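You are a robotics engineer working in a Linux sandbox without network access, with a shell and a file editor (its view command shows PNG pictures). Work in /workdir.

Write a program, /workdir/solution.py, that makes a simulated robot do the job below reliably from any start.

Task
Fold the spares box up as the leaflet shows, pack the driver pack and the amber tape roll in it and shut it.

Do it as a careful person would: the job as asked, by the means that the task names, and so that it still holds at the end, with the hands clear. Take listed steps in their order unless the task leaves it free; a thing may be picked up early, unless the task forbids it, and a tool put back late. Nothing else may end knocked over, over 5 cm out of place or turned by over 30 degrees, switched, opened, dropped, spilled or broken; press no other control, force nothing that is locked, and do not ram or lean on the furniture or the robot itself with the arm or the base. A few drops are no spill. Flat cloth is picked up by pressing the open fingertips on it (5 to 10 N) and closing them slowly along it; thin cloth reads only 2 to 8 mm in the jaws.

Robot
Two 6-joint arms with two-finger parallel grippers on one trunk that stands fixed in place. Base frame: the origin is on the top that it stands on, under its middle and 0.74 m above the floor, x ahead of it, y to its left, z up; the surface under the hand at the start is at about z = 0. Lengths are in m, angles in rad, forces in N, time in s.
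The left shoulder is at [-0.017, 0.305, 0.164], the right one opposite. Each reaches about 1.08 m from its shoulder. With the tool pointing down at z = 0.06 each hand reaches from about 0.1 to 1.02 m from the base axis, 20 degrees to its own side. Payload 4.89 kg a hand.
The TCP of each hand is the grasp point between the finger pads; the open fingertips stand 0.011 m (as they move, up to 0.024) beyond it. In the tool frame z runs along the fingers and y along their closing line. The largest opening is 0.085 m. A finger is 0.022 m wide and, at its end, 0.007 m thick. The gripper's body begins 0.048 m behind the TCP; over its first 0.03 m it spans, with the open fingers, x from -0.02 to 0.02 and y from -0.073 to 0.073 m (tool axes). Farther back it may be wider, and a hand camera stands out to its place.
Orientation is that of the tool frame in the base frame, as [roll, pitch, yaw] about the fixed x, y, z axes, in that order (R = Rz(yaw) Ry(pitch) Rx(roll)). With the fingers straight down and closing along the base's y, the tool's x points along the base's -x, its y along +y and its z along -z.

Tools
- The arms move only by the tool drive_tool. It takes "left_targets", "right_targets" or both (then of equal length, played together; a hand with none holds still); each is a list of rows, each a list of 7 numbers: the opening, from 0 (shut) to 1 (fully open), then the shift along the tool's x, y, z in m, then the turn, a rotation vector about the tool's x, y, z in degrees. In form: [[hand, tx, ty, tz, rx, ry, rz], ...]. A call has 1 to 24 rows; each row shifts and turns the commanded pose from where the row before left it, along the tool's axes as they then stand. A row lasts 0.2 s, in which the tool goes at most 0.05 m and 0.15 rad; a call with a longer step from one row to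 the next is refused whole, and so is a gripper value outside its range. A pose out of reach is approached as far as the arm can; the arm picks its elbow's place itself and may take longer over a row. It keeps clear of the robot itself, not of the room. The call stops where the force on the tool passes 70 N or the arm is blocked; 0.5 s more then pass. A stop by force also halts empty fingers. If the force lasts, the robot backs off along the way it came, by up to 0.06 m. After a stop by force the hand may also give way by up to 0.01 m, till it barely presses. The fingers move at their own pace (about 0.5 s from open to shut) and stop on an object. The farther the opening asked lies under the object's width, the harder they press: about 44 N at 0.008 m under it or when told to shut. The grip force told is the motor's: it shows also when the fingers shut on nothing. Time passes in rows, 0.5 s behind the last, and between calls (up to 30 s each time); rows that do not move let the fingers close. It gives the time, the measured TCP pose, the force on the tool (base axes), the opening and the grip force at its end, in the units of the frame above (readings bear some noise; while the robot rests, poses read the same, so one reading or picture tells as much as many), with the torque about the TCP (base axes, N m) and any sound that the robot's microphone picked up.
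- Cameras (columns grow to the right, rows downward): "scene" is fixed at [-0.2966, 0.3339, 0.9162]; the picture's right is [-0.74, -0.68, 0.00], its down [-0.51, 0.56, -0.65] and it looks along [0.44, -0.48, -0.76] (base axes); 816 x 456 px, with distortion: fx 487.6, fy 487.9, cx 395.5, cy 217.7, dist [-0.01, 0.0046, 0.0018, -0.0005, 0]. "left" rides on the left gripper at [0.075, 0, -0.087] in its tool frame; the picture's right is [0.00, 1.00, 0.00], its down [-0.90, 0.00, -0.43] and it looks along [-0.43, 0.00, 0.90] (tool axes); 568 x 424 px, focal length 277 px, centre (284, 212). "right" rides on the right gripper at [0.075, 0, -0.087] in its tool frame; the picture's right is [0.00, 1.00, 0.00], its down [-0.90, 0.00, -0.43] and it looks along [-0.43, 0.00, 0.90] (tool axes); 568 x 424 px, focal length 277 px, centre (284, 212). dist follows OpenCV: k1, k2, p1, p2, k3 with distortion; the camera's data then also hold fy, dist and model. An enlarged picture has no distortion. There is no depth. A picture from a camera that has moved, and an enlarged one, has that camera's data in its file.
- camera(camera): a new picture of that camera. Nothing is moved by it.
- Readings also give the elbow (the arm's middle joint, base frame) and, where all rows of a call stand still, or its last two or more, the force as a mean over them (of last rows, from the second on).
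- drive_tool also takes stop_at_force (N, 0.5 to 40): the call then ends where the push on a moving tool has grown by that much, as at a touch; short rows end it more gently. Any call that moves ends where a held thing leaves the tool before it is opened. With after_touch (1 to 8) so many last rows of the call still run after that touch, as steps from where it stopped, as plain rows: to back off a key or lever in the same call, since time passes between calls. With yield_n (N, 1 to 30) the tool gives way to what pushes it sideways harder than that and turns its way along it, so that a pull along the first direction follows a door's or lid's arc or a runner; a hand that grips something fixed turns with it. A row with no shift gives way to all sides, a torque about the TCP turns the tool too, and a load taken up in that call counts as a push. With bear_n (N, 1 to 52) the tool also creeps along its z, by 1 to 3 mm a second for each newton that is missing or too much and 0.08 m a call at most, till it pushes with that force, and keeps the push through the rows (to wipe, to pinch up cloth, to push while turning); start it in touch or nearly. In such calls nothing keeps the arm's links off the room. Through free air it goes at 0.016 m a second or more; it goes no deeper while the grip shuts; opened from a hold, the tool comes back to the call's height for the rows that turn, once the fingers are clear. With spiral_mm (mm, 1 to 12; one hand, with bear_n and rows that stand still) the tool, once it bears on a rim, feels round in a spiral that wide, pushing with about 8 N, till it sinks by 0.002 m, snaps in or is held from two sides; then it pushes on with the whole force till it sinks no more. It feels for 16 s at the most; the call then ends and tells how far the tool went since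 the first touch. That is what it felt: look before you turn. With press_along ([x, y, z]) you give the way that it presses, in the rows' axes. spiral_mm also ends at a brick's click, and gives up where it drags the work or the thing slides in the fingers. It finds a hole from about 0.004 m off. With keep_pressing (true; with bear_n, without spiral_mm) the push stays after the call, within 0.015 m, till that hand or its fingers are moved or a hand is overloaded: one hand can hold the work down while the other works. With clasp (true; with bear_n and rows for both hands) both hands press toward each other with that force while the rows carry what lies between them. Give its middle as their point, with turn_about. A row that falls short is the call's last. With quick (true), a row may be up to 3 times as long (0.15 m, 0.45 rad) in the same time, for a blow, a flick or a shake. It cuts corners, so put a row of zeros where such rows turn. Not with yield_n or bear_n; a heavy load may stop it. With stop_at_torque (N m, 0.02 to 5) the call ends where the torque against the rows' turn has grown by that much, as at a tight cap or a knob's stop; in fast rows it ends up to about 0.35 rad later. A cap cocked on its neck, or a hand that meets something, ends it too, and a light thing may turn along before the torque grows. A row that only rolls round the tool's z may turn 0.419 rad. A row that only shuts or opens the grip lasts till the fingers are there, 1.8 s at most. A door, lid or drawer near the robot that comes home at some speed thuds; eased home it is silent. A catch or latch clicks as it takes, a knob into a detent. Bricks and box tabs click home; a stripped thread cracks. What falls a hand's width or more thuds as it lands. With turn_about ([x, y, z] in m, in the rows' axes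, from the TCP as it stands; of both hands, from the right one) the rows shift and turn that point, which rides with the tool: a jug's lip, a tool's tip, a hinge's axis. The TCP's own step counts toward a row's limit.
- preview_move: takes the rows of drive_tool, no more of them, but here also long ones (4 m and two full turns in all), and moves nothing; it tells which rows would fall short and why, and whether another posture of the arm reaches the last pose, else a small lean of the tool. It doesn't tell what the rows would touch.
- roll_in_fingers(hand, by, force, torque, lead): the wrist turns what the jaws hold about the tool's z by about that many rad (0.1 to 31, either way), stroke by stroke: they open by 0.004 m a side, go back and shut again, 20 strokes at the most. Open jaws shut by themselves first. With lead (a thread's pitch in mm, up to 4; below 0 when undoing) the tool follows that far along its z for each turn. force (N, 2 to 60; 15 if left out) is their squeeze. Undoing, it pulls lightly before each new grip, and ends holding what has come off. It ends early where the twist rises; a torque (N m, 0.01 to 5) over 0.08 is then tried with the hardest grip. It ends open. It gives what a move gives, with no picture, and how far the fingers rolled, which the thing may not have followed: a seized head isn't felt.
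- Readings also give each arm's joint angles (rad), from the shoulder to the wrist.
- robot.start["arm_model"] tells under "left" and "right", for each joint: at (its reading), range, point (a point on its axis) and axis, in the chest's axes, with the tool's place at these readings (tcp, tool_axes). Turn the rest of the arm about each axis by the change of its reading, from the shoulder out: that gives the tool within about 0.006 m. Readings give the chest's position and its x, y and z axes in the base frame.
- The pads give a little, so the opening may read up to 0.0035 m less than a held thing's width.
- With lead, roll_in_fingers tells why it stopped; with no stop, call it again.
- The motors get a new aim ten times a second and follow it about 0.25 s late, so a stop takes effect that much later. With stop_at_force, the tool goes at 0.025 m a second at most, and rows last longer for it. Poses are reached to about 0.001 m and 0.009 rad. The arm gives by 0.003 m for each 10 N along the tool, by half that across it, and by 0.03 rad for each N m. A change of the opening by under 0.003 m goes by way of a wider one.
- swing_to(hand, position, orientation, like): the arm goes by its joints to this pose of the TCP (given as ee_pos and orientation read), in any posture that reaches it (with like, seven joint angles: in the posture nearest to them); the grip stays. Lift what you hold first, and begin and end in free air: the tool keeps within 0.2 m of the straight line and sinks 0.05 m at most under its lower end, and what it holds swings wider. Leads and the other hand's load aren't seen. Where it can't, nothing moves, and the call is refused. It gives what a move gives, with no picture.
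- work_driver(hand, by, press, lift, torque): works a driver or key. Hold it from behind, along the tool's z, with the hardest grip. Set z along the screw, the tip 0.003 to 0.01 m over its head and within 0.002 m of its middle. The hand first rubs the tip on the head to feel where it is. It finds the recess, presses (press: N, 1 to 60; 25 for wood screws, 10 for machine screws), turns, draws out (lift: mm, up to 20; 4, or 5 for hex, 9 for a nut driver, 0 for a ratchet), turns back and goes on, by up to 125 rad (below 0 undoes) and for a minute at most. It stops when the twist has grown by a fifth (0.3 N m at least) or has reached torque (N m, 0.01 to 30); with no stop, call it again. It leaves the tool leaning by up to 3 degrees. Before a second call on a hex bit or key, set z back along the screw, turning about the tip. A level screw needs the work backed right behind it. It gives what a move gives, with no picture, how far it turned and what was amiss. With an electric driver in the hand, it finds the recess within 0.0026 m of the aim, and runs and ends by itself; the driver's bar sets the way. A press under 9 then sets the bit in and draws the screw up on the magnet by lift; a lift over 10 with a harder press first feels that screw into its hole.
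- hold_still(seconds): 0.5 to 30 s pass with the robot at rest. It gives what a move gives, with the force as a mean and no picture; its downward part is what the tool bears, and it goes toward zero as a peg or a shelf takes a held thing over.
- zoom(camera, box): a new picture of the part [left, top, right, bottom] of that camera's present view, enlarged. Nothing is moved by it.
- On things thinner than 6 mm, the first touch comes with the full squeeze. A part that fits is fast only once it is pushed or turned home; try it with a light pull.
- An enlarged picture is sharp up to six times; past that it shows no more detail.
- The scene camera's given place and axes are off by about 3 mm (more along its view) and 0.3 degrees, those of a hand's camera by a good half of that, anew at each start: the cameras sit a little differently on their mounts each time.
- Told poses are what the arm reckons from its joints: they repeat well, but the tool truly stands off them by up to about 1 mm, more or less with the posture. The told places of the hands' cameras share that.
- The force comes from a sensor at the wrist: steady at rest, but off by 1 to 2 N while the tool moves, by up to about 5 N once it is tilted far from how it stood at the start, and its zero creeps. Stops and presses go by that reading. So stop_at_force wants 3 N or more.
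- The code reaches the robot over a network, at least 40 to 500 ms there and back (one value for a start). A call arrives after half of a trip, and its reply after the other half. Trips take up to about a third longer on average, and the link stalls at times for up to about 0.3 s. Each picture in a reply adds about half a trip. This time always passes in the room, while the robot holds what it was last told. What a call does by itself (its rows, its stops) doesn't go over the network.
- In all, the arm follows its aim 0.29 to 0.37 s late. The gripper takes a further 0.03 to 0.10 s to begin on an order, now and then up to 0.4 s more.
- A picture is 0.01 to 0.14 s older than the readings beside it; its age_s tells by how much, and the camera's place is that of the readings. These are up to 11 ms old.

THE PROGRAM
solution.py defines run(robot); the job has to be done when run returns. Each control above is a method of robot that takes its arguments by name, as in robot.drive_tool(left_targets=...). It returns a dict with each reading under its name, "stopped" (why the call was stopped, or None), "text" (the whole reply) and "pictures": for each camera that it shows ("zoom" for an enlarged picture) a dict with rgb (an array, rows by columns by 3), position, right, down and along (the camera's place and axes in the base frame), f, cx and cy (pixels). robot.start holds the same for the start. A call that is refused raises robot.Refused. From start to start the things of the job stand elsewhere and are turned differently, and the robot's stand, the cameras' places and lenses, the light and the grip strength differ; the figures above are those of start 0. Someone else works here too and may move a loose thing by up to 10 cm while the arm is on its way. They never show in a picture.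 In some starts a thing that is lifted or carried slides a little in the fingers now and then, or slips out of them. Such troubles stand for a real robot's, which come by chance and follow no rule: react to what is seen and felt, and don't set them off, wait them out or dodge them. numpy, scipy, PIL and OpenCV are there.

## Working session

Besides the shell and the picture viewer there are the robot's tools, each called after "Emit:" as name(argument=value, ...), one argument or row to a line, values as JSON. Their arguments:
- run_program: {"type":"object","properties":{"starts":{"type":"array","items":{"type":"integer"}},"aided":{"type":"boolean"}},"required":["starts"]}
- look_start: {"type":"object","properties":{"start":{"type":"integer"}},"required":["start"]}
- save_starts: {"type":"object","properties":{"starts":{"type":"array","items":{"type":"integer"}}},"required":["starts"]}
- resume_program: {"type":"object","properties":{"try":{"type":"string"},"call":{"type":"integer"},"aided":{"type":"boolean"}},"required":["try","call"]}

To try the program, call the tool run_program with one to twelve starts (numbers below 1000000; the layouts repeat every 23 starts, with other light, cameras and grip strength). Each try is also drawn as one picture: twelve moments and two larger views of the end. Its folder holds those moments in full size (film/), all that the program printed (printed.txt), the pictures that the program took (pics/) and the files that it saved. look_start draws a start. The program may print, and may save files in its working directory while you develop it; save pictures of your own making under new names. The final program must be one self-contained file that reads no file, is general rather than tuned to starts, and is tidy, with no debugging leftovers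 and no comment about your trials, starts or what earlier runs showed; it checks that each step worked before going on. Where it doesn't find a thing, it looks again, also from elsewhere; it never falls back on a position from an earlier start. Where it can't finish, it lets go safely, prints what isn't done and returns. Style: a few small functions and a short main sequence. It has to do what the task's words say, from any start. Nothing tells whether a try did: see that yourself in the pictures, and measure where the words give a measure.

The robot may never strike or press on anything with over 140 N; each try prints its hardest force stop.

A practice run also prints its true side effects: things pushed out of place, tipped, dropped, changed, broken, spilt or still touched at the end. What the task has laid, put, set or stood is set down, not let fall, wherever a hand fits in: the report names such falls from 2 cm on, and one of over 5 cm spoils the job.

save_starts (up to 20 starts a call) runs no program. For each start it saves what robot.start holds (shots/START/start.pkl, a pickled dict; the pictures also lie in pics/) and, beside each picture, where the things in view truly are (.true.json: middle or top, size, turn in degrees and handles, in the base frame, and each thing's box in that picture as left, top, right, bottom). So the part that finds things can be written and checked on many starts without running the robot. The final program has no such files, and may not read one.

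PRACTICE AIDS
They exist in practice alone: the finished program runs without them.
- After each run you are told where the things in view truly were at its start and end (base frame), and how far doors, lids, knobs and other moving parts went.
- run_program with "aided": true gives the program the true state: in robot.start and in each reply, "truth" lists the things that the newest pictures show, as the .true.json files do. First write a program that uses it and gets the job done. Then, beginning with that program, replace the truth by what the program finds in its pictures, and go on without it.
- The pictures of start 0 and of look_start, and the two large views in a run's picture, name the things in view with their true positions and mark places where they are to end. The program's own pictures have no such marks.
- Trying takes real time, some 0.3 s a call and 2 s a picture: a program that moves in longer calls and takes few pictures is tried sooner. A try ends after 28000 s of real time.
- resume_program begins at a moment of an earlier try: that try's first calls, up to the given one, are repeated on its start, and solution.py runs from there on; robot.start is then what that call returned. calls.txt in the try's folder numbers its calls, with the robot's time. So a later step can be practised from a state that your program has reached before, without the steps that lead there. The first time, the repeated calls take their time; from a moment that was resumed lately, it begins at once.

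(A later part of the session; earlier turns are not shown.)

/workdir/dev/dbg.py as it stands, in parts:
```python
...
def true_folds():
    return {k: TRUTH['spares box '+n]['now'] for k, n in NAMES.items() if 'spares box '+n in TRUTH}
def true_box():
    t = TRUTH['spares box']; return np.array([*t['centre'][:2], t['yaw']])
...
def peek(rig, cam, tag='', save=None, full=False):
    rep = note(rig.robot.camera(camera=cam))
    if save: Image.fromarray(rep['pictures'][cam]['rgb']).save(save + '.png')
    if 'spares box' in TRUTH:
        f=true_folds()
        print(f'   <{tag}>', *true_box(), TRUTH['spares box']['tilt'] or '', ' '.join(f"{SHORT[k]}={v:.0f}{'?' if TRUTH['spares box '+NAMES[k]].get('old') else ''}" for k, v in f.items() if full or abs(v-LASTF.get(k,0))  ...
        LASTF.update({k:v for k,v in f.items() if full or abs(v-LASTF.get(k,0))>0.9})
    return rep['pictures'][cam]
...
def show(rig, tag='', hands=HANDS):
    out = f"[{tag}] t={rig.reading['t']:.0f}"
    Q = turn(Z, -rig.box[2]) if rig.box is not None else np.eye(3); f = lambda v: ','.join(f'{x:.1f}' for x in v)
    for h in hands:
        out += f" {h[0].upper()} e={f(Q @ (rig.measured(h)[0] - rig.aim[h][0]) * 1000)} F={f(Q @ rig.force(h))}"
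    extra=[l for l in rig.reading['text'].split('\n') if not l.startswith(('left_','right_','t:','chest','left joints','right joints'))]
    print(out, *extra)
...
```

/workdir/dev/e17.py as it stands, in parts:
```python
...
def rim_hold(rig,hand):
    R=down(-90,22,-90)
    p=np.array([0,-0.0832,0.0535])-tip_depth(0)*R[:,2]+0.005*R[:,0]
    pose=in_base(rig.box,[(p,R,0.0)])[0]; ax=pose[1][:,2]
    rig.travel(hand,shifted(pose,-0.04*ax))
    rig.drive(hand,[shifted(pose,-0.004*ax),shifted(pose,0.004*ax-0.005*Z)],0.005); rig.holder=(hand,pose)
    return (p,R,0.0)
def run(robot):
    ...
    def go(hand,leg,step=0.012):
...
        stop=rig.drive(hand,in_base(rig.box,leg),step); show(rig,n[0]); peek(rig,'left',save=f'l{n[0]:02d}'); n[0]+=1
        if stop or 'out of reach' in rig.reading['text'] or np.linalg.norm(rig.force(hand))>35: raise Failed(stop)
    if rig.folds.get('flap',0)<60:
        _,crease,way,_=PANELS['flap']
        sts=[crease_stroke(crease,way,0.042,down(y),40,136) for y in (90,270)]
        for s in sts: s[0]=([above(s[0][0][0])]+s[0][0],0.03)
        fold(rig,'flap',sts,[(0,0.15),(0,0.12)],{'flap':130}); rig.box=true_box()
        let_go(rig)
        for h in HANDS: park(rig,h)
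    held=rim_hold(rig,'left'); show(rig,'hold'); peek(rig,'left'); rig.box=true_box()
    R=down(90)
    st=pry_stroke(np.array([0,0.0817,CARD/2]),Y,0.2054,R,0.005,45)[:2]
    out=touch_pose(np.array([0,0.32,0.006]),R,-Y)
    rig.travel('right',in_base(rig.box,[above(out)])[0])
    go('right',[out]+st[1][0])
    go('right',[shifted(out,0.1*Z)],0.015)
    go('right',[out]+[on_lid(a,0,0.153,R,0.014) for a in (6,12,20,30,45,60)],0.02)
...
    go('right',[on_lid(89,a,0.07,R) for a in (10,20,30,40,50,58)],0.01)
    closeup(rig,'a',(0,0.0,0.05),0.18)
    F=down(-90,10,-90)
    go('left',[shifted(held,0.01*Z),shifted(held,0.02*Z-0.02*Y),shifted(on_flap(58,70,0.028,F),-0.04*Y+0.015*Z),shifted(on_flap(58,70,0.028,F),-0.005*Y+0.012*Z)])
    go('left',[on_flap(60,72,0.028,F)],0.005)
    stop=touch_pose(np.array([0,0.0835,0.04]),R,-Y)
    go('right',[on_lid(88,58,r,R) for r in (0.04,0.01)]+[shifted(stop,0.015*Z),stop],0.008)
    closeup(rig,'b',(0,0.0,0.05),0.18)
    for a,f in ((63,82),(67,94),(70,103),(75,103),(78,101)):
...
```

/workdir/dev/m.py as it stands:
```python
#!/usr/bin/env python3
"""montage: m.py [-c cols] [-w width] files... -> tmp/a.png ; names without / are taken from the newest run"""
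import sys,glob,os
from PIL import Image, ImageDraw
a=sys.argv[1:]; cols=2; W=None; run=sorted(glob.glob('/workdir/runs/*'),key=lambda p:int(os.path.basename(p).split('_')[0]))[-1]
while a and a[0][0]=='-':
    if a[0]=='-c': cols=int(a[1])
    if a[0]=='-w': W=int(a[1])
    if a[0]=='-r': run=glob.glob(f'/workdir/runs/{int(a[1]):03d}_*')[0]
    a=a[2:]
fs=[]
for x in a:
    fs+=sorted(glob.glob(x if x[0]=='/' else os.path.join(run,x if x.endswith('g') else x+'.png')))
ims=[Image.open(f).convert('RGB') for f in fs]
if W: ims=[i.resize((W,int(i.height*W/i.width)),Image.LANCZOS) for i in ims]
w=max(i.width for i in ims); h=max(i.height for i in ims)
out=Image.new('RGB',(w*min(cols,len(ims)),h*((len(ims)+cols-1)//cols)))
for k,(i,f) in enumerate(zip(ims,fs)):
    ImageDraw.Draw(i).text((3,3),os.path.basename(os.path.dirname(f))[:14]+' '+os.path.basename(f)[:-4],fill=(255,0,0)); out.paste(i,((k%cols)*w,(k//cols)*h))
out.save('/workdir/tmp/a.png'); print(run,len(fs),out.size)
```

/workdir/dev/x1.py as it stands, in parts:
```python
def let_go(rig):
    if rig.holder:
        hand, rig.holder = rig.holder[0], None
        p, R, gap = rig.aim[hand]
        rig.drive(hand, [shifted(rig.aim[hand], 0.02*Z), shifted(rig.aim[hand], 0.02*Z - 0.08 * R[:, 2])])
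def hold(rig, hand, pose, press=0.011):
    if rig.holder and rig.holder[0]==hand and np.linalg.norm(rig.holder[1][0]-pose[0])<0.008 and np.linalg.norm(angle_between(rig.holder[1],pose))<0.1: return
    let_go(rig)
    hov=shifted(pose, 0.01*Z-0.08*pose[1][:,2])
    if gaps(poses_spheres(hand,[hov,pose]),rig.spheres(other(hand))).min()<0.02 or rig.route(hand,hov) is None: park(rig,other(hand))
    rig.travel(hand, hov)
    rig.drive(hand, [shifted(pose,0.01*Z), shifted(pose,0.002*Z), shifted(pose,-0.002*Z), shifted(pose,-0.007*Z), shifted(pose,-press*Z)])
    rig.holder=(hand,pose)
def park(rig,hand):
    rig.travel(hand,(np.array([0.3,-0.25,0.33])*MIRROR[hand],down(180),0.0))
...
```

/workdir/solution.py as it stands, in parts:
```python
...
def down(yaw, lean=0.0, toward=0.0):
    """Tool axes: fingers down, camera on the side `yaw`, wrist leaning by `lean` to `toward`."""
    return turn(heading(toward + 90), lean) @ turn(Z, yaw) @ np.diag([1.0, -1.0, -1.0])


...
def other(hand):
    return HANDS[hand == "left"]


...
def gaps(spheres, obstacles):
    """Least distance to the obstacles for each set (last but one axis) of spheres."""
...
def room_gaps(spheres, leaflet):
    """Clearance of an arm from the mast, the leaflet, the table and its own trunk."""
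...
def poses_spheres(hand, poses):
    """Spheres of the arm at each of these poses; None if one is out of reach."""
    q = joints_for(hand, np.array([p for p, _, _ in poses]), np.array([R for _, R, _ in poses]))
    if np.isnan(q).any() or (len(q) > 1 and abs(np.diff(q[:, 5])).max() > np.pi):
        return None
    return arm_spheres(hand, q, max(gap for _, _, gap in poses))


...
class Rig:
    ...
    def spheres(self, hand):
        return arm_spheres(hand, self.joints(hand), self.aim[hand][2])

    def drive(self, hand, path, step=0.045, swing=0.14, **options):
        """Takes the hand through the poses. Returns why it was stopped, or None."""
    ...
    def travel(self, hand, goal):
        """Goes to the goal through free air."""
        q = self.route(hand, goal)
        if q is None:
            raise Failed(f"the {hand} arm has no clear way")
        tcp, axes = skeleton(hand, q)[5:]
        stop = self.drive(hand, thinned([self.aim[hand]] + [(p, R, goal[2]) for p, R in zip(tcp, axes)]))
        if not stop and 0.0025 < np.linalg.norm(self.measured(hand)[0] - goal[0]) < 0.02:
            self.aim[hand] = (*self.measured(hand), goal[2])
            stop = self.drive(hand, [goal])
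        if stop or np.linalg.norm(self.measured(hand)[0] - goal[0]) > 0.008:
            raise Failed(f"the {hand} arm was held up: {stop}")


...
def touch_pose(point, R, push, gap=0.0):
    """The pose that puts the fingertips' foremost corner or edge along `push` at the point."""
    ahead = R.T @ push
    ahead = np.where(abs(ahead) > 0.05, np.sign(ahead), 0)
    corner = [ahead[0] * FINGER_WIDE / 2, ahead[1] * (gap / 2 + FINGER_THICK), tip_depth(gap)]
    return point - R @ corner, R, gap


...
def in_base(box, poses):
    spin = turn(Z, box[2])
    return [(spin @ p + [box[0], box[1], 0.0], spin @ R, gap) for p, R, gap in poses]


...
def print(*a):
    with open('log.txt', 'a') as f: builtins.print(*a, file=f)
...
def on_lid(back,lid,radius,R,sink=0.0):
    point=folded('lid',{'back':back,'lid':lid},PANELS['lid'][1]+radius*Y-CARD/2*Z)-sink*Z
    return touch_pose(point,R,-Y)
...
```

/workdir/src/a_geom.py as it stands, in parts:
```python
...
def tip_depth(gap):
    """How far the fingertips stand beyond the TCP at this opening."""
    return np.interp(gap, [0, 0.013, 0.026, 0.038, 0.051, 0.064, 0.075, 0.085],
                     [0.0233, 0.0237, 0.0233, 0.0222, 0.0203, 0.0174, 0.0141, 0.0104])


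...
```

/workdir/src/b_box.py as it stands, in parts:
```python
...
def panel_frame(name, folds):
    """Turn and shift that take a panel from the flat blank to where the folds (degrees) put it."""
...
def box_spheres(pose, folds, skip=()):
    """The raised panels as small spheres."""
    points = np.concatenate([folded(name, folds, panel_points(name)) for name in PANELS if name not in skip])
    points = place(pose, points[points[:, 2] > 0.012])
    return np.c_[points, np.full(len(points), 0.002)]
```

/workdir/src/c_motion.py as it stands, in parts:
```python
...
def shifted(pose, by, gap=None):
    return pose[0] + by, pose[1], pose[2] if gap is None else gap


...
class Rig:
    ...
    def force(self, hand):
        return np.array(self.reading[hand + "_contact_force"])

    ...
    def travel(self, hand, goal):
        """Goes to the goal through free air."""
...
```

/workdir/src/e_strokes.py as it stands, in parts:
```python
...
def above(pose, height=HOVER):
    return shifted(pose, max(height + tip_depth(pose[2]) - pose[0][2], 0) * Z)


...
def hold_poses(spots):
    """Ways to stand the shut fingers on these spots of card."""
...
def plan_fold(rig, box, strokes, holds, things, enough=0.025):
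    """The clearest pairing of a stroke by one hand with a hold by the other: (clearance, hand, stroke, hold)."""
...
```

```bash
cd /workdir && dev/l; python3 dev/m.py -c 2 a b c z
```

```text
## /workdir/runs/034_start4
   <> 0.288 0.076 179.0  S-=89 S+=89 FE-=90 BE-=90 BE+=90? FR=89 RIM=91 IN=89 W-=93 W+=91 FL=52
   <> 0.288 0.076 179.0  
   <> 0.288 0.076 179.0  
## flap right 0.026 [-0.0016  0.1484  0.0272] 0.1
[1] t=540 L e=-0.1,-0.4,8.7 F=3.8,-4.0,24.8 R e=0.6,0.9,0.8 F=-0.1,2.3,3.4
   <apex> 0.288 0.076 179.0  FL=134
   <rest> 0.288 0.076 179.0  FL=69
[hold] t=559 L e=0.8,-1.2,8.0 F=8.1,-3.2,24.4 R e=-0.3,-0.1,-0.2 F=-0.0,0.3,0.2
   <> 0.288 0.076 179.0  FR=90
[0] t=567 L e=-0.2,-1.2,8.0 F=5.9,-2.9,23.6 R e=1.1,58.3,-40.5 F=-0.1,1.0,2.2
   <> 0.289 0.076 179.0  
[1] t=569 L e=-0.2,-1.1,8.0 F=4.5,-4.4,23.9 R e=0.5,13.4,-23.7 F=0.1,0.5,3.6 right hand out of reach, approached as far as the arm can: row 4 (row 4: the arm would meet the robot's body; short by 0.004 m and 0.0 rad)
   <> 0.289 0.076 179.0  
[2] t=571 L e=-0.3,-1.1,8.0 F=4.0,-4.6,23.8 R e=0.6,149.7,-122.9 F=-0.0,1.1,2.8 right hand out of reach, approached as far as the arm can: row 3 (row 3: the arm would meet the robot's body; short by 0.009 m and 0.0 rad)
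   <> 0.289 0.076 179.0  
[3] t=572 L e=-0.4,-1.0,8.0 F=3.9,-4.3,23.5 R e=0.6,249.3,-81.9 F=-0.1,0.7,3.0 right hand out of reach, approached as far as the arm can: row 1 (row 1: the arm would meet the robot's body; short by 0.014 m and 0.0 rad)
   <> 0.289 0.076 179.0  
[4] t=573 L e=-0.4,-1.0,8.0 F=3.9,-3.9,23.8 R e=0.7,310.0,-51.3 F=0.1,0.8,2.6 right hand out of reach, approached as far as the arm can: row 1 (row 1: the arm would meet the robot's body; short by 0.006 m and 0.0 rad)
   <> 0.289 0.076 179.0  
[5] t=578 L e=0.5,-0.2,0.5 F=-0.7,-0.8,-1.0 R e=0.6,309.9,-51.4 F=0.4,1.0,2.7
   <> 0.289 0.075 179.0  FE+=90 FR=89
[6] t=580 L e=0.7,0.3,0.3 F=-0.6,-0.7,-0.7 R e=0.6,309.9,-51.4 F=0.3,1.2,3.3
   <> 0.289 0.075 179.0  
[7] t=581 L e=0.6,0.2,0.4 F=-0.6,-0.5,-0.8 R e=0.6,251.1,0.3 F=0.3,0.9,2.9 right hand out of reach, approached as far as the arm can: row 1 (row 1: the arm would meet the robot's body; short by 0.008 m and 0.0 rad)
   <> 0.289 0.075 179.0  
[8] t=583 L e=-0.0,-0.4,0.1 F=-0.8,-0.4,-0.7 R e=0.6,251.1,0.3 F=0.3,0.7,2.9
   <> 0.289 0.075 179.0  
[9] t=585 L e=0.5,-0.6,0.3 F=-0.9,-0.5,-0.7 R e=0.6,251.1,0.3 F=0.4,1.0,2.7
   <> 0.289 0.075 179.0  
[10] t=586 L e=0.6,-0.2,0.2 F=-0.7,-0.7,-0.6 R e=0.6,251.1,0.4 F=-0.1,0.8,2.7
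   <> 0.289 0.075 179.0  
[11] t=588 L e=0.5,-0.1,-0.3 F=-0.8,-0.7,-0.5 R e=0.6,251.1,0.4 F=0.5,0.7,2.6
   <> 0.289 0.075 179.0  
[12] t=590 L e=0.3,-0.3,0.1 F=-1.1,-0.2,-0.7 R e=0.6,251.1,0.3 F=0.1,0.5,2.9
   <> 0.289 0.075 179.0  
[13] t=592 L e=0.2,-0.6,-0.1 F=-0.8,-0.4,-0.4 R e=0.6,251.1,0.3 F=0.1,0.6,2.8
   <> 0.289 0.075 179.0  
[14] t=594 L e=0.7,-0.6,-0.1 F=-0.7,-0.7,-1.3 R e=0.6,251.1,0.3 F=0.3,0.4,2.9
   <> 0.289 0.075 179.0  
[15] t=598 L e=0.7,-1.0,-0.3 F=-0.9,-0.2,-0.8 R e=0.6,251.1,0.3 F=0.3,0.3,3.5
   <> 0.289 0.075 179.0  
[16] t=600 L e=0.8,-1.0,0.1 F=-1.2,-0.0,-0.4 R e=0.6,251.1,0.4 F=0.2,0.6,3.0
   <> 0.289 0.075 179.0  
[17] t=601 L e=0.8,-0.7,-0.2 F=-1.3,-0.4,-0.5 R e=0.6,251.1,0.4 F=0.2,1.2,2.9
   <> 0.289 0.075 179.0  
[18] t=602 L e=0.5,-0.7,0.0 F=-1.1,-0.8,-0.6 R e=0.6,251.1,0.4 F=0.3,1.0,2.8
   <> 0.289 0.075 179.0  
[19] t=605 L e=0.5,-0.9,-1.1 F=-1.2,-0.7,-1.1 R e=0.6,251.1,0.3 F=0.2,0.2,2.2
   <> 0.289 0.075 179.0  
[20] t=607 L e=0.4,-1.0,-0.9 F=-1.4,-0.4,-1.0 R e=0.7,250.9,-81.4 F=0.2,0.9,3.1 right hand out of reach, approached as far as the arm can: row 4 (row 4: the arm would meet the robot's body; short by 0.009 m and 0.0 rad)
   <> 0.289 0.075 179.0  
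   <> 0.289 0.075 179.0  S-=89 S+=89 FE-=90? FE+=90 BE-=90 BE+=90 FR=89 RIM=90 IN=89 BK=-0? LID=0 W-=93 W+=91 FL=69
Traceback (most recent call last):
  File "solution.py", line 707, in run
    try: _run(robot)
         ~~~~^^^^^^^
  File "solution.py", line 702, in run
    for h in HANDS: park(rig,h)
                    ~~~~^^^^^^^
  File "solution.py", line 569, in park
    rig.travel(hand,(np.array([0.3,-0.25,0.33])*MIRROR[hand],down(180),0.0))
    ~~~~~~~~~~^^^^^^^^^^^^^^^^^^^^^^^^^^^^^^^^^^^^^^^^^^^^^^^^^^^^^^^^^^^^^^
  File "solution.py", line 355, in travel
    raise Failed(f"the {hand} arm was held up: {stop}")
<run_path>.Failed: the right arm was held up: None

t: 634.6
left_ee_pos: [0.2997, 0.25, 0.33]
left_orientation: [3.142, 0.0, -3.141]
left_contact_force: [0.4, 0.6, -0.6]
left_ft_torque: [-0.06, 0.07, -0.03]
left_opening: 0.0
left_grasp_force: 24.2
left_joint angles: [0.143, -0.564, 0.0, 2.011, 1.445, 1.571, 0.141]
left_elbow: [-0.1661, 0.4448, 0.5229]
right_ee_pos: [0.2953, -0.5163, 0.2311]
right_orientation: [3.058, -0.001, 3.14]
right_contact_force: [0.2, -0.1, 0.6]
right_ft_torque: [0.0, 0.04, 0.01]
right_opening: 0.0
right_grasp_force: 24.4
right_joint angles: [-0.993, -0.674, 0.0, 2.286, 1.543, 1.527, -0.993]
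right_elbow: [-0.0789, -0.194, 0.496]
right joints allow a turn about the tool's z of: [4.014, -1.92]
chest position: [-0.0, 0.0001, 0.1641]
chest axes: [[1.0, 0.0, 0.0], [0.0, 1.0, 0.0], [0.0, 0.0, 1.0]]
left aim [0.3  0.25 0.33] [ 0.1432 -0.5639  2.0099  1.446   1.5708  0.1432]
right aim [ 0.3  -0.25  0.33] [ 0.1432 -0.5639  2.0099  1.446   1.5708  0.1432]
/workdir/runs/034_start4 3 (1632, 906)
```

```bash
cd /workdir && grep -n "" runs/034_start4/calls.txt | sed -n 318,330p | cut -c1-110; python3 - <<'EOF'
import re
s=open('/workdir/dev/e17.py').read()
s=s.replace("0.2054,down(90,30,90),0.005","0.2054,R,0.005").replace("np.array([0,0.32,0.006]),down(90,30,90),-Y)","np.array([0,0.32,0.006]),R,-Y)")
s=s.replace("    R=down(90,25,90)\n","")
s=s.replace("go('right',[on_lid(a,0,r,R) for a,r in ((70,0.12),(80,0.09),(89,0.07))],0.02)","go('right',[on_lid(a,0,0.153,R,0.014) for a in (70,80,89)],0.02); R=down(90,25,90); go('right',[on_lid(89,0,0.13,R),on_lid(89,0,0.07,R)],0.02)")
s=s.replace("if stop or np.linalg","if stop or 'out of reach' in rig.reading['text'] or np.linalg")
s=s.replace("        stop=rig.drive(hand,in_base(rig.box,leg),step); show","        S=poses_spheres(hand,in_base(rig.box,leg)); print('gap',round(room_gaps(S,rig.leaflet).min(),3),round(gaps(S,rig.spheres(other(hand))).min(),3))\n        stop=rig.drive(hand,in_base(rig.box,leg),step); show")
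open('/workdir/dev/e17.py','w').write(s)
EOF
dev/b x1 x2 e17 zz; python3 - <<'EOF'
import sys; sys.path.insert(0,'/workdir')
from solution import *
import builtins; print=builtins.print
box=np.array([0.288,0.076,179]); R=down(90,25,90)
for p in [on_lid(89,0,0.13,R),on_lid(89,0,0.07,R),on_lid(89,58,0.07,R),touch_pose(np.array([0,0.0835,0.04]),R,-Y),touch_pose(np.array([0,0.32,0.006]),down(90),-Y)]:
    print(room_gaps(poses_spheres('right',in_base(box,[p])),None))
EOF
```

```text
318:318 551.9 s drive_tool
319:319 556.1 s drive_tool
320:320 559.0 s drive_tool
321:321 559.2 s camera
322:322 563.2 s drive_tool
323:323 564.9 s drive_tool
324:324 567.3 s drive_tool
325:325 567.4 s camera
326:326 569.1 s drive_tool
327:327 569.2 s camera
328:328 570.8 s drive_tool
329:329 570.9 s camera
330:330 572.1 s drive_tool
[0.1547]
[0.1444]
[0.1399]
[0.0881]
[0.0463]
```

Emit:
resume_program(
  try="034_start4",
  call=318,
  aided=true,
)

```text
start 4: the program ran to its end; ended at 654 s after 65 calls; force stops 0; side effects: none; picture: runs/035_start4/film.png
truly, at the start (base frame, m): spares box middle [0.248, -0.04, 0.002], turned 160.0 degrees; spares box inside top [0.248, -0.042, 0.003], turned 160.0 degrees; amber tape roll middle [0.004, 0.179, 0.008], turned 50.0 degrees; box leaflet middle [0.564, -0.037, 0.133], turned -85.0 degrees; spares box left front ear middle [0.39, 0.022, 0.002], turned to -0.0 degrees (shut 90.0, open 0.0); spares box left side middle [0.354, -0.079, 0.002], turned to 0.0 degrees (shut 90.0, open 0.0); spares box left back ear middle [0.317, -0.179, 0.002], turned to 0.0 degrees (shut 90.0, open 0.0); spares box front wall middle [0.285, 0.06, 0.002], turned to -0.0 degrees (shut 90.0, open 0.0); spares box wall top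 middle [0.295, 0.087, 0.002], turned to -0.0 degrees (shut 90.0, open 0.0); spares box inner wall middle [0.305, 0.114, 0.002], turned to -0.0 degrees (shut 90.0, open 0.0); spares box left lid wing middle [0.271, -0.275, 0.002], turned to 0.0 degrees (shut 90.0, open 0.0); spares box back wall middle [0.211, -0.141, 0.002], turned to -0.0 degrees (shut 90.0, open 0.0)
truly, at the end (base frame, m): spares box middle [0.289, 0.075, 0.002], turned 179.0 degrees; driver pack middle [0.224, 0.221, 0.009], turned 68.0 degrees; spares box inside top [0.289, 0.073, 0.003], turned 179.0 degrees; amber tape roll middle [0.004, 0.179, 0.008], turned 50.0 degrees; spares box lid flap middle [0.283, -0.2, 0.083], turned to 68.8 degrees (shut 90.0, open 0.0); spares box wall top middle [0.291, 0.154, 0.053], turned to 90.4 degrees (shut 90.0, open 0.0); spares box left lid wing middle [0.366, -0.127, 0.054], turned to 92.8 degrees (shut 90.0, open 0.0); spares box front wall middle [0.291, 0.157, 0.027], turned to 89.4 degrees (shut 90.0, open 0.0); spares box inner wall middle [0.291, 0.15, 0.027], turned to 88.8 degrees (shut 90.0, open 0.0); spares box right lid wing middle [0.203, -0.123, 0.054], turned to 91.1 degrees (shut 90.0, open 0.0); spares box lid middle [0.284, -0.129, 0.034], turned to 15.2 degrees (shut 90.0, open 0.0); spares box left front ear middle [0.349, 0.152, 0.027], turned to 89.6 degrees (shut 90.0, open 0.0); spares box right front ear middle [0.234, 0.155, 0.027], turned to 89.6 degrees (shut 90.0, open 0.0); spares box left side middle [0.376, 0.073, 0.027], turned to 89.3 degrees (shut 90.0, open 0.0); spares box right side middle [0.203, 0.077, 0.027], turned to 89.3 degrees (shut 90.0, open 0.0); spares box back wall middle [0.287, -0.032, 0.004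], turned to 5.9 degrees (shut 90.0, open 0.0)
truly, parts that move: spares box left front ear turns from 90 (shut) to 0 (open) degrees: -0 at the start, -0 to 90.1 on the way, 89.6 at the end; spares box left side turns from 90 (shut) to 0 (open) degrees: 0 at the start, 0 to 89.3 on the way, 89.3 at the end; spares box left back ear turns from 90 (shut) to 0 (open) degrees: 0 at the start, 0 to 90.4 on the way, 90.3 at the end; spares box front wall turns from 90 (shut) to 0 (open) degrees: -0 at the start, -0 to 90.5 on the way, 89.4 at the end; spares box wall top turns from 90 (shut) to 0 (open) degrees: -0 at the start, -0 to 90.6 on the way, 90.4 at the end; spares box inner wall turns from 90 (shut) to 0 (open) degrees: -0 at the start, -0 to 88.8 on the way, 88.8 at the end; spares box left lid wing turns from 90 (shut) to 0 (open) degrees: 0 at the start, 0 to 92.8 on the way, 92.8 at the end; spares box back wall turns from 90 (shut) to 0 (open) degrees: -0 at the start, -0.1 to 5.9 on the way, 5.9 at the end
```

```bash
cd /workdir && dev/l; python3 dev/m.py -c 2 a b c z
```

```text
## /workdir/runs/035_start4
   <> 0.288 0.076 179.0  S-=89 S+=89 FE-=90 BE-=90 FR=89 RIM=91 IN=89 W-=93 W+=91 FL=69
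   <> 0.288 0.076 179.0  
   <> 0.288 0.076 179.0  
[hold] t=560 L e=-1.2,-1.5,7.6 F=5.8,-5.7,23.1 R e=0.0,0.0,0.0 F=0.1,0.5,-0.1
   <> 0.289 0.076 179.0  BE+=90 FR=90
gap 0.047 0.254
[0] t=572 L e=-2.0,-2.1,7.6 F=2.0,-8.1,22.0 R e=0.4,0.5,0.9 F=0.7,1.5,0.2
   <> 0.289 0.076 179.0  LID=34 FL=78
gap 0.112 0.342
[1] t=574 L e=-2.1,-1.7,7.6 F=1.8,-6.1,21.9 R e=1.3,0.5,0.7 F=-0.7,0.2,0.3
   <> 0.29 0.076 179.0  LID=8 FL=69
gap 0.047 0.225
[2] t=579 L e=-2.2,-1.7,7.7 F=1.2,-5.6,20.9 R e=0.7,-0.2,1.3 F=0.1,2.3,0.4
   <> 0.29 0.076 179.0  LID=44
gap 0.155 0.155
[3] t=582 L e=-2.3,-1.7,7.7 F=1.4,-6.0,21.8 R e=0.2,-0.4,0.8 F=-0.3,0.4,-0.2
   <> 0.29 0.076 179.0  BK=6 LID=15
gap 0.145 0.161
[4] t=584 L e=-2.3,-1.6,7.7 F=1.0,-4.9,21.7 R e=0.6,0.2,0.1 F=-0.2,1.0,2.6
   <> 0.29 0.076 179.0  
gap 0.14 0.102
[5] t=588 L e=-2.4,-1.5,7.7 F=0.4,-4.4,21.6 R e=0.5,0.6,0.4 F=0.6,0.8,3.4
   <> 0.29 0.075 179.0  
gap 0.068 0.075
[6] t=592 L e=-0.9,-0.8,-0.0 F=-1.1,-0.9,-0.6 R e=0.3,0.7,0.5 F=0.8,0.3,2.7
   <> 0.289 0.075 179.0  FE+=90 FR=89
gap 0.128 0.067
[7] t=594 L e=-0.7,-0.3,0.9 F=-0.8,-0.2,-1.0 R e=0.3,0.7,0.4 F=0.5,0.5,3.0
   <> 0.289 0.075 179.0  
gap 0.088 0.097
[8] t=597 L e=-0.7,-0.3,0.7 F=-0.9,-0.7,-0.8 R e=0.7,0.6,0.4 F=-0.5,0.8,2.8
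   <> 0.289 0.075 179.0  
gap 0.123 0.133
[9] t=600 L e=-0.7,-0.1,0.4 F=-0.9,-0.6,-0.7 R e=0.6,0.6,0.6 F=-0.2,0.6,3.1
   <> 0.289 0.075 179.0  
gap 0.116 0.127
[10] t=602 L e=-0.5,-0.4,0.9 F=-0.9,-0.3,-0.8 R e=0.6,0.6,0.6 F=0.1,1.4,2.8
   <> 0.289 0.075 179.0  
gap 0.111 0.123
[11] t=603 L e=-0.6,-0.5,0.6 F=-0.6,-0.4,-0.5 R e=0.6,0.6,0.6 F=-0.2,1.0,2.7
   <> 0.289 0.075 179.0  
gap 0.103 0.122
[12] t=605 L e=-1.0,-0.4,0.4 F=-1.3,-0.9,-0.6 R e=0.6,0.6,0.6 F=-0.2,0.8,2.6
   <> 0.289 0.075 179.0  
gap 0.098 0.122
[13] t=606 L e=-1.6,-0.6,0.7 F=-1.1,-0.4,-1.0 R e=0.6,0.6,0.6 F=-0.8,0.9,2.5
   <> 0.289 0.075 179.0  
gap 0.093 0.134
[14] t=609 L e=-1.1,-0.4,0.4 F=-1.3,-0.7,-1.1 R e=0.6,0.6,0.6 F=-0.1,0.7,2.6
   <> 0.289 0.075 179.0  
gap 0.129 0.149
[15] t=611 L e=-1.0,-0.4,0.5 F=-0.8,-0.3,-1.4 R e=0.6,0.6,0.6 F=-0.2,0.7,2.4
   <> 0.289 0.075 179.0  
gap 0.127 0.087
[16] t=615 L e=-1.2,-1.3,0.1 F=-1.0,-0.5,-0.3 R e=0.6,0.6,0.6 F=0.4,0.7,3.2
   <> 0.289 0.075 179.0  
gap 0.12 0.086
[17] t=616 L e=-1.2,-1.3,-0.1 F=-1.0,-0.6,-0.4 R e=0.6,0.6,0.6 F=0.3,1.4,2.7
   <> 0.289 0.075 179.0  
gap 0.116 0.085
[18] t=618 L e=-1.4,-1.0,0.6 F=-0.9,-0.7,-0.4 R e=0.6,0.6,0.6 F=0.2,0.8,2.5
   <> 0.289 0.075 179.0  
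gap 0.114 0.084
[19] t=619 L e=-1.5,-1.0,-0.5 F=-1.0,-0.9,-0.4 R e=0.6,0.6,0.6 F=0.3,0.8,3.1
   <> 0.289 0.075 179.0  
gap 0.155 0.093
[20] t=622 L e=-0.6,-1.2,-0.6 F=-0.6,-0.4,-1.2 R e=0.6,0.6,0.6 F=0.7,0.6,3.1
   <> 0.289 0.075 179.0  
gap 0.088 0.085
[21] t=625 L e=-0.7,-1.2,-0.6 F=-1.2,-0.6,-1.1 R e=0.6,0.6,0.7 F=0.3,0.3,2.2
   <> 0.289 0.075 179.0  
   <> 0.289 0.075 179.0  S-=89 S+=89? FE-=90 FE+=90 BE-=90 BE+=90 FR=89 RIM=90 IN=89 BK=6 LID=15 W-=93 W+=91 FL=69?
   <> 0.289 0.075 179.0  S-=89 S+=89 FE-=90 FE+=90 BE-=90? BE+=90? FR=89 RIM=90 IN=89 BK=6 LID=15 W-=93 W+=91 FL=69
/workdir/runs/035_start4 4 (1632, 906)
```

```bash
cd /workdir && python3 - <<'EOF'
s=open('/workdir/dev/e17.py').read()
a=s.index("    go('right',[out]+[on_lid(a,0,0.153"); b=s.index("    go('right',[on_lid(89,a,0.07,R) for a in (10")
s=s[:a]+"""    P=lambda y,z,l:touch_pose(np.array([0,y,z]),down(90,l,90),-Y)
    go('right',[out,P(0.285,0.008,0),P(0.278,0.03,0),P(0.26,0.068,0),P(0.24,0.092,0),P(0.2,0.12,0)],0.02)
    go('right',[P(0.17,0.125,5)]); go('right',[P(0.125,0.11,25)]); go('right',[P(0.1,0.11,25)]); go('right',[P(0.0835,0.115,25)]); R=down(90,25,90)
    go('right',[on_lid(89,a,0.07,R) for a in (10,20,30)],0.01)
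"""+s[b:].replace("(10,20,30,40,50,58)","(40,50,58)")
s=s.replace("print('gap',round(room_gaps(S,rig.leaflet).min(),3),round(gaps(S,rig.spheres(other(hand))).min(),3))","")
open('/workdir/dev/e17.py','w').write(s)
EOF
dev/b x1 x2 e17 zz
```

```text
(no output)
```

Emit:
resume_program(
  try="034_start4",
  call=318,
  aided=true,
)

```text
start 4: the program ran to its end; ended at 656 s after 71 calls; force stops 0; side effects: none; picture: runs/036_start4/film.png
truly, at the start (base frame, m): spares box middle [0.248, -0.04, 0.002], turned 160.0 degrees; spares box inside top [0.248, -0.042, 0.003], turned 160.0 degrees; amber tape roll middle [0.004, 0.179, 0.008], turned 50.0 degrees; box leaflet middle [0.564, -0.037, 0.133], turned -85.0 degrees; spares box left front ear middle [0.39, 0.022, 0.002], turned to -0.0 degrees (shut 90.0, open 0.0); spares box left side middle [0.354, -0.079, 0.002], turned to 0.0 degrees (shut 90.0, open 0.0); spares box left back ear middle [0.317, -0.179, 0.002], turned to 0.0 degrees (shut 90.0, open 0.0); spares box front wall middle [0.285, 0.06, 0.002], turned to -0.0 degrees (shut 90.0, open 0.0); spares box wall top middle [0.295, 0.087, 0.002], turned to -0.0 degrees (shut 90.0, open 0.0); spares box inner wall middle [0.305, 0.114, 0.002], turned to -0.0 degrees (shut 90.0, open 0.0); spares box left lid wing middle [0.271, -0.275, 0.002], turned to 0.0 degrees (shut 90.0, open 0.0); spares box back wall middle [0.211, -0.141, 0.002], turned to -0.0 degrees (shut 90.0, open 0.0)
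truly, at the end (base frame, m): spares box middle [0.292, 0.126, 0.012], turned 178.0 degrees; driver pack middle [0.223, 0.221, 0.009], turned 68.0 degrees; spares box inside top [0.292, 0.124, 0.014], turned 178.0 degrees; amber tape roll middle [0.004, 0.179, 0.008], turned 50.0 degrees; spares box wall top middle [0.294, 0.197, 0.074], turned to 90.3 degrees (shut 90.0, open 0.0); spares box lid flap middle [0.288, -0.015, 0.17], turned to 65.3 degrees (shut 90.0, open 0.0); spares box front wall middle [0.294, 0.203, 0.049], turned to 89.4 degrees (shut 90.0, open 0.0); spares box inner wall middle [0.294, 0.196, 0.048], turned to 88.9 degrees (shut 90.0, open 0.0); spares box right front ear middle [0.237, 0.202, 0.049], turned to 89.6 degrees (shut 90.0, open 0.0); spares box left side middle [0.379, 0.12, 0.038], turned to 89.3 degrees (shut 90.0, open 0.0); spares box right side middle [0.205, 0.125, 0.038], turned to 89.3 degrees (shut 90.0, open 0.0); spares box lid middle [0.288, -0.019, 0.082], turned to 73.8 degrees (shut 90.0, open 0.0); spares box left lid wing middle [0.37, -0.003, 0.089], turned to 92.8 degrees (shut 90.0, open 0.0); spares box right lid wing middle [0.207, 0.002, 0.089], turned to 91.2 degrees (shut 90.0, open 0.0); spares box left back ear middle [0.349, 0.049, 0.028], turned to 100.9 degrees (shut 90.0, open 0.0); spares box right back ear middle [0.231, 0.052, 0.028], turned to 101.5 degrees (shut 90.0, open 0.0)
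truly, parts that move: spares box left front ear turns from 90 (shut) to 0 (open) degrees: -0 at the start, -0 to 90.1 on the way, 89.6 at the end; spares box left side turns from 90 (shut) to 0 (open) degrees: 0 at the start, 0 to 89.3 on the way, 89.3 at the end; spares box left back ear turns from 90 (shut) to 0 (open) degrees: 0 at the start, 0 to 168.4 on the way, 100.9 at the end; spares box front wall turns from 90 (shut) to 0 (open) degrees: -0 at the start, -0 to 90.5 on the way, 89.4 at the end; spares box wall top turns from 90 (shut) to 0 (open) degrees: -0 at the start, -0 to 90.6 on the way, 90.3 at the end; spares box inner wall turns from 90 (shut) to 0 (open) degrees: -0 at the start, -0 to 88.9 on the way, 88.9 at the end; spares box left lid wing turns from 90 (shut) to 0 (open) degrees: 0 at the start, 0 to 105.3 on the way, 92.8 at the end; spares box back wall turns from 90 (shut) to 0 (open) degrees: -0 at the start, -0.1 to 37.5 on the way, 13.9 at the end
```

```bash
cd /workdir && dev/l; python3 dev/m.py -c 2 a b c z
```

```text
## /workdir/runs/036_start4
   <> 0.288 0.076 179.0  S-=89 S+=89 BE-=90 BE+=90 FR=89 RIM=91 W-=93 W+=91 FL=69
   <> 0.288 0.076 179.0  
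   <> 0.288 0.076 179.0  FE-=90 IN=89
[hold] t=560 L e=-1.7,-1.4,7.9 F=3.9,-2.0,22.9 R e=0.0,0.0,0.0 F=-0.0,0.1,-0.1
   <> 0.289 0.076 179.0  
[0] t=572 L e=-2.6,-2.6,8.0 F=0.7,-7.0,21.8 R e=1.2,0.7,1.0 F=0.3,1.5,0.1
   <> 0.29 0.077 178.0  FR=90 LID=33 FL=78
[1] t=574 L e=-2.7,-2.4,8.0 F=0.5,-5.6,21.8 R e=0.7,0.3,0.6 F=-0.3,0.1,0.5
   <> 0.29 0.077 178.0  LID=7 FL=69
[2] t=579 L e=-2.7,-2.5,8.0 F=0.3,-6.2,21.5 R e=0.8,-0.1,0.6 F=0.2,1.6,0.0
   <> 0.29 0.077 178.0  BK=13 LID=51
[3] t=580 L e=-2.8,-2.5,8.0 F=0.9,-6.1,21.8 R e=0.7,0.4,-0.2 F=-0.3,1.7,0.8
   <> 0.29 0.077 179.0  LID=62
[4] t=582 L e=-2.8,-2.4,8.0 F=0.3,-5.9,21.5 R e=0.4,0.8,0.3 F=0.4,2.0,3.3
   <> 0.29 0.077 178.0  BK=10 LID=84
[5] t=584 L e=-2.8,-2.4,8.0 F=0.3,-5.4,21.6 R e=-0.0,1.7,1.7 F=-1.3,8.9,8.0
   <> 0.29 0.077 178.0  BE-=109 BE+=112 BK=16 LID=91
[6] t=586 L e=-2.8,-2.4,8.0 F=0.1,-5.8,21.3 R e=0.5,1.2,0.1 F=-1.6,4.4,2.8
   <> 0.29 0.077 178.0  BE-=136 BE+=137 BK=26 LID=90 W-=99 W+=98
[7] t=588 L e=-2.8,-2.4,8.0 F=0.3,-5.5,22.1 R e=0.6,0.8,0.2 F=0.1,2.9,3.2
   <> 0.29 0.077 178.0  BE-=155 BE+=156 BK=38 LID=94 W-=105 W+=104
[8] t=590 L e=-2.8,-2.3,8.0 F=-0.2,-5.4,21.8 R e=0.6,0.7,1.1 F=-0.0,1.9,3.2
   <> 0.29 0.077 178.0  BE-=166 BE+=167 LID=112
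[9] t=594 L e=-1.3,-0.2,0.3 F=-1.0,-0.6,-0.7 R e=0.5,0.7,1.0 F=-0.1,1.7,3.8
   <> 0.29 0.082 179.0  FE+=90? FR=89 BK=31 LID=115
[10] t=596 L e=-0.6,-0.5,1.0 F=-0.8,-0.5,-0.8 R e=0.5,0.7,1.0 F=0.4,1.1,3.5
   <> 0.29 0.082 179.0  
[11] t=600 L e=-0.6,-0.6,1.1 F=-0.7,-0.6,-0.8 R e=0.1,1.3,8.0 F=1.1,4.8,23.6
   <> 0.29 0.082 179.0  BE-=168 BE+=169 BK=16 LID=126 W-=102 W+=100
[12] t=602 L e=-1.3,-1.0,0.5 F=-0.8,-0.5,-0.1 R e=0.1,1.6,7.2 F=0.3,4.4,22.0
   <> 0.29 0.082 179.0  
[13] t=604 L e=-0.3,-0.7,0.0 F=-1.0,-0.7,-0.4 R e=0.1,1.6,6.9 F=-0.6,4.0,20.4
   <> 0.29 0.083 179.0  
[14] t=606 L e=-1.1,-0.6,1.0 F=-1.2,-0.2,-0.5 R e=0.1,1.6,6.7 F=0.0,4.2,20.2
   <> 0.29 0.083 179.0  
[15] t=607 L e=-1.4,-0.4,0.2 F=-1.0,-0.5,-0.4 R e=0.1,1.5,6.4 F=0.0,4.5,20.3
   <> 0.29 0.084 179.0  
[16] t=609 L e=-1.5,-1.2,1.0 F=-1.1,-0.7,-0.4 R e=0.1,1.5,6.3 F=-0.2,4.2,19.7
   <> 0.29 0.084 179.0  
[17] t=611 L e=-1.2,-0.9,0.9 F=-0.9,-0.0,-1.1 R e=0.2,1.6,6.0 F=-0.4,4.4,19.2
   <> 0.29 0.085 179.0  BK=15
[18] t=614 L e=-0.8,-0.9,0.2 F=-1.0,-0.5,-1.1 R e=0.2,1.6,5.9 F=0.1,4.0,18.9
   <> 0.29 0.085 179.0  
[19] t=617 L e=-1.0,-0.8,0.3 F=-1.2,-0.8,0.1 R e=0.2,1.7,5.3 F=0.2,4.0,17.0
   <> 0.29 0.086 179.0  FL=74
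[20] t=618 L e=-1.1,-0.8,-0.1 F=-0.8,-0.7,-0.5 R e=0.2,1.6,5.2 F=0.2,3.9,16.9
   <> 0.29 0.086 179.0  BK=14 FL=69
[21] t=620 L e=-0.8,-1.6,0.7 F=-1.2,-0.4,-0.6 R e=0.2,1.6,5.1 F=-0.1,4.3,16.6
   <> 0.29 0.087 179.0  
[22] t=621 L e=-0.9,-1.6,-0.1 F=-1.0,-0.2,-0.1 R e=0.3,1.7,5.1 F=-0.1,4.3,16.6
   <> 0.29 0.087 179.0 1 
[23] t=624 L e=-1.0,-1.1,-0.3 F=-0.8,-0.5,-1.1 R e=1.2,1.0,0.1 F=-0.0,1.4,2.8
   <> 0.292 0.126 178.0 8 BE-=101 BE+=102 LID=83 W-=93 W+=91 FL=65
[24] t=627 L e=-1.1,-1.0,-0.3 F=-0.9,-0.6,-1.3 R e=1.0,0.9,0.7 F=0.1,0.6,2.3
   <> 0.292 0.126 178.0 8 LID=74
   <> 0.292 0.126 178.0 8 S-=89 S+=89 FE-=90? FE+=90 BE-=101 BE+=102 FR=89 RIM=90 IN=89 BK=14? LID=74 W-=93 W+=91 FL=65
   <> 0.292 0.126 178.0 8 S-=89 S+=89 FE-=90 FE+=90 BE-=101 BE+=102? FR=89 RIM=90 IN=89 BK=14? LID=74 W-=93 W+=91 FL=65
/workdir/runs/036_start4 4 (1632, 906)
```

```bash
cd /workdir && python3 - <<'EOF'
s=open('/workdir/dev/e17.py').read()
a=s.index("    held=rim_hold"); b=s.index("    go('right',[on_lid(89,a,0.07,R) for a in (10")
s=s[:a]+"""    def wing_lift():
        for s_,yaw in itertools.product((1,-1),(90,270)):
            def at(back,gap):
                F,t=panel_frame('back',{'back':back}); R=down(yaw,10,90)
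                return F@(np.array([s_*0.0818,0.225,0.02])-tip_depth(0)*R[:,2])+t,F@R,gap
            yield [([above(at(0,0.025)),at(0,0.025)],0.04),([at(0,0.0)]+[at(a,0.0) for a in range(0,37,6)],0.03),([at(36,0.025),shifted(at(36,0.025),0.04*Z)],0.03)]
    c,hand,st,pose=plan_fold(rig,rig.box,list(wing_lift()),hold_poses([(0,-0.01)]),box_spheres(rig.box,rig.folds)); print(c,hand)
    hold(rig,other(hand),pose,0.009)
    rig.travel(hand,in_base(rig.box,st[0][0])[0])
    for leg,step in st:
        for k in range(3):
            stop=rig.drive(hand,in_base(rig.box,leg),step); show(rig,'lift'); peek(rig,'left')
            if not stop: break
            rig.drive(other(hand),[shifted(pose,-0.009*Z)]); leg=leg[-1:]
    let_go(rig); rig.box=true_box(); rig.folds=true_folds(); park(rig,'right')
    held=rim_hold(rig,'left'); show(rig,'hold'); peek(rig,'left'); rig.box=true_box()
    P=lambda y,z,l:touch_pose(np.array([0,y,z]),down(90,l,90),-Y)
    rig.travel('right',in_base(rig.box,[P(0.32,0.12,0)])[0])
    go('right',[P(0.32,0.008,0),P(0.3,0.008,0),P(0.285,0.03,0),P(0.26,0.08,0),P(0.24,0.105,0),P(0.2,0.135,0)],0.02)
    go('right',[P(0.15,0.15,5)]); go('right',[P(0.115,0.13,25)]); go('right',[P(0.0835,0.122,25)]); R=down(90,25,90)
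"""+s[b:]
s=s.replace("np.linalg.norm(rig.force(hand))>35","np.linalg.norm(rig.force(hand))>20")
open('/workdir/dev/e17.py','w').write(s)
EOF
dev/b x1 x2 e17 zz
```

```text
(no output)
```

Emit:
resume_program(
  try="034_start4",
  call=318,
  aided=true,
)

```text
start 4: the program ran to its end; ended at 601 s after 35 calls; force stops 1, the hardest at 70 N; side effects: spares box roll is still touched; spares box lid is still touched; picture: runs/037_start4/film.png
truly, at the start (base frame, m): spares box middle [0.248, -0.04, 0.002], turned 160.0 degrees; spares box inside top [0.248, -0.042, 0.003], turned 160.0 degrees; amber tape roll middle [0.004, 0.179, 0.008], turned 50.0 degrees; box leaflet middle [0.564, -0.037, 0.133], turned -85.0 degrees; spares box left front ear middle [0.39, 0.022, 0.002], turned to -0.0 degrees (shut 90.0, open 0.0); spares box left side middle [0.354, -0.079, 0.002], turned to 0.0 degrees (shut 90.0, open 0.0); spares box left back ear middle [0.317, -0.179, 0.002], turned to 0.0 degrees (shut 90.0, open 0.0); spares box front wall middle [0.285, 0.06, 0.002], turned to -0.0 degrees (shut 90.0, open 0.0); spares box wall top middle [0.295, 0.087, 0.002], turned to -0.0 degrees (shut 90.0, open 0.0); spares box inner wall middle [0.305, 0.114, 0.002], turned to -0.0 degrees (shut 90.0, open 0.0); spares box left lid wing middle [0.271, -0.275, 0.002], turned to 0.0 degrees (shut 90.0, open 0.0); spares box back wall middle [0.211, -0.141, 0.002], turned to -0.0 degrees (shut 90.0, open 0.0)
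truly, at the end (base frame, m): spares box middle [0.29, 0.076, 0.002], turned 179.0 degrees; driver pack middle [0.224, 0.221, 0.009], turned 68.0 degrees; amber tape roll middle [0.004, 0.179, 0.008], turned 50.0 degrees; spares box wall top middle [0.292, 0.154, 0.053], turned to 90.4 degrees (shut 90.0, open 0.0); spares box lid middle [0.29, 0.057, 0.097], turned to 53.9 degrees (shut 90.0, open 0.0); spares box front wall middle [0.292, 0.157, 0.027], turned to 89.5 degrees (shut 90.0, open 0.0); spares box inner wall middle [0.292, 0.15, 0.027], turned to 88.8 degrees (shut 90.0, open 0.0); spares box lid flap middle [0.291, 0.137, 0.13], turned to 68.6 degrees (shut 90.0, open 0.0); spares box right front ear middle [0.234, 0.155, 0.027], turned to 89.6 degrees (shut 90.0, open 0.0); spares box back wall middle [0.289, -0.006, 0.027], turned to 90.5 degrees (shut 90.0, open 0.0); spares box right lid wing middle [0.208, 0.072, 0.083], turned to 89.4 degrees (shut 90.0, open 0.0); spares box left lid wing middle [0.371, 0.069, 0.083], turned to 92.8 degrees (shut 90.0, open 0.0); spares box right back ear middle [0.231, -0.001, 0.027], turned to 90.0 degrees (shut 90.0, open 0.0); spares box left back ear middle [0.347, -0.003, 0.027], turned to 90.3 degrees (shut 90.0, open 0.0); spares box right side middle [0.204, 0.077, 0.027], turned to 89.3 degrees (shut 90.0, open 0.0); spares box left side middle [0.377, 0.074, 0.027], turned to 89.3 degrees (shut 90.0, open 0.0)
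truly, parts that move: spares box left front ear turns from 90 (shut) to 0 (open) degrees: -0 at the start, -0 to 90.3 on the way, 89.6 at the end; spares box left side turns from 90 (shut) to 0 (open) degrees: 0 at the start, 0 to 89.4 on the way, 89.3 at the end; spares box left back ear turns from 90 (shut) to 0 (open) degrees: 0 at the start, 0 to 90.4 on the way, 90.3 at the end; spares box front wall turns from 90 (shut) to 0 (open) degrees: -0 at the start, -0 to 90.5 on the way, 89.5 at the end; spares box wall top turns from 90 (shut) to 0 (open) degrees: -0 at the start, -0 to 90.6 on the way, 90.4 at the end; spares box inner wall turns from 90 (shut) to 0 (open) degrees: -0 at the start, -0 to 88.8 on the way, 88.8 at the end; spares box left lid wing turns from 90 (shut) to 0 (open) degrees: 0 at the start, 0 to 92.8 on the way, 92.8 at the end; spares box back wall turns from 90 (shut) to 0 (open) degrees: -0 at the start, -0.1 to 90.5 on the way, 90.5 at the end
```

```bash
cd /workdir && dev/l | cut -c1-170 | grep -v "^left_\|^right_\|^chest"; python3 dev/m.py -c 2 a b c z
```

```text
## /workdir/runs/037_start4
   <> 0.288 0.076 179.0  S-=89 S+=89 BE-=90 BE+=90 FR=89 RIM=91 W-=93 W+=91 FL=69
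   <> 0.288 0.076 179.0  
   <> 0.288 0.076 179.0  FE-=90 IN=89
0.033071716770568554 right
[lift] t=562 L e=-1.6,-1.2,8.9 F=5.8,-3.6,30.2 R e=1.2,1.1,0.9 F=0.1,0.4,1.1
   <> 0.288 0.076 179.0  FE+=90
[lift] t=564 L e=-1.7,-0.3,8.9 F=4.9,-0.9,29.5 R e=0.9,1.3,0.5 F=-3.1,1.3,-6.8
   <> 0.289 0.075 179.0  LID=2 W+=90
[lift] t=567 L e=-1.8,-0.2,8.9 F=4.4,-1.5,29.4 R e=0.8,0.6,0.8 F=-0.1,0.5,-3.9
   <> 0.289 0.075 179.0  BK=7 LID=-3
[hold] t=579 L e=-0.8,-2.1,7.7 F=8.0,-3.9,24.6 R e=0.4,0.5,0.7 F=-0.1,0.3,-0.3
   <> 0.289 0.075 179.0  FR=90
[0] t=587 L e=-1.8,-2.2,7.9 F=3.6,-4.8,23.9 R e=0.4,1.4,1.1 F=0.3,2.1,0.5
   <> 0.29 0.076 179.0  BK=44 LID=13
[1] t=589 L e=-1.9,-2.2,7.9 F=2.8,-4.3,23.3 R e=0.6,0.3,2.2 F=1.1,2.2,5.5
   <> 0.29 0.076 179.0  BK=58 LID=15
[2] t=591 L e=-2.0,-2.2,7.9 F=2.5,-5.0,23.5 R e=0.9,2.1,1.1 F=0.1,1.4,3.1
   <> 0.29 0.076 179.0  BK=55 LID=32
[3] t=593 L e=-2.0,-2.2,7.8 F=2.6,-4.5,23.6 R e=0.5,0.6,0.7 F=0.5,2.1,2.7
   <> 0.29 0.076 179.0  BK=69 LID=33
[4] t=596 L e=-2.1,-2.2,7.8 F=2.4,-4.6,23.2 R e=0.7,1.5,0.9 F=-0.7,2.2,3.1
   <> 0.29 0.076 179.0  BK=87 LID=32
[5] t=598 L e=-2.1,-2.1,7.8 F=1.7,-4.4,23.6 R e=0.6,1.7,1.2 F=-0.1,1.2,5.2
   <> 0.29 0.076 179.0  BK=90 LID=54
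[6] t=600 L e=0.0,0.0,0.0 F=-1.3,-2.1,1.4 R e=0.0,0.0,0.0 F=-0.2,1.8,4.0 stops so far: 1, the hardest at 70 N stopped in row 3 (left hand): the force on the tool passed i
   <> 0.29 0.076 179.0  FR=90
nt call last):
  File "solution.py", line 719, in run
    try: _run(robot)
         ~~~~^^^^^^^
  File "solution.py", line 697, in run
    go('left',[shifted(held,0.01*Z),shifted(held,0.02*Z-0.02*Y),shifted(on_flap(58,70,0.028,F),-0.04*Y+0.015*Z),shifted(on_flap(58,70,0.028,F),-0.005*Y+0.012*Z)])
    ~~^^^^^^^^^^^^^^^^^^^^^^^^^^^^^^^^^^^^^^^^^^^^^^^^^^^^^^^^^^^^^^^^^^^^^^^^^^^^^^^^^^^^^^^^^^^^^^^^^^^^^^^^^^^^^^^^^^^^^^^^^^^^^^^^^^^^^^^^^^^^^^^^^^^^^^^^^^^^
  File "solution.py", line 665, in go
    if stop or 'out of reach' in rig.reading['text'] or np.linalg.norm(rig.force(hand))>20: raise Failed(stop)
                                                                                            ^^^^^^^^^^^^^^^^^^
<run_path>.Failed: stopped in row 3 (left hand): the force on the tool passed its limit at 70 N (the readings are from after the stop); the commanded pose is now the meas

t: 599.7
left joints allow a turn about the tool's z of: [1.571, -4.538]
stops so far: 1, the hardest at 70 N
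stopped in row 3 (left hand): the force on the tool passed its limit at 70 N (the readings are from after the stop); the commanded pose is now the measured one
left aim [0.2921 0.1719 0.0733] [ 0.0949 -0.3217  2.6643  2.3787  1.1854 -1.4839]
right aim [0.2878 0.0284 0.1096] [ 0.6614  0.0671  2.3232  2.6696  1.2341 -0.8437]
/workdir/runs/037_start4 1 (816, 453)
```

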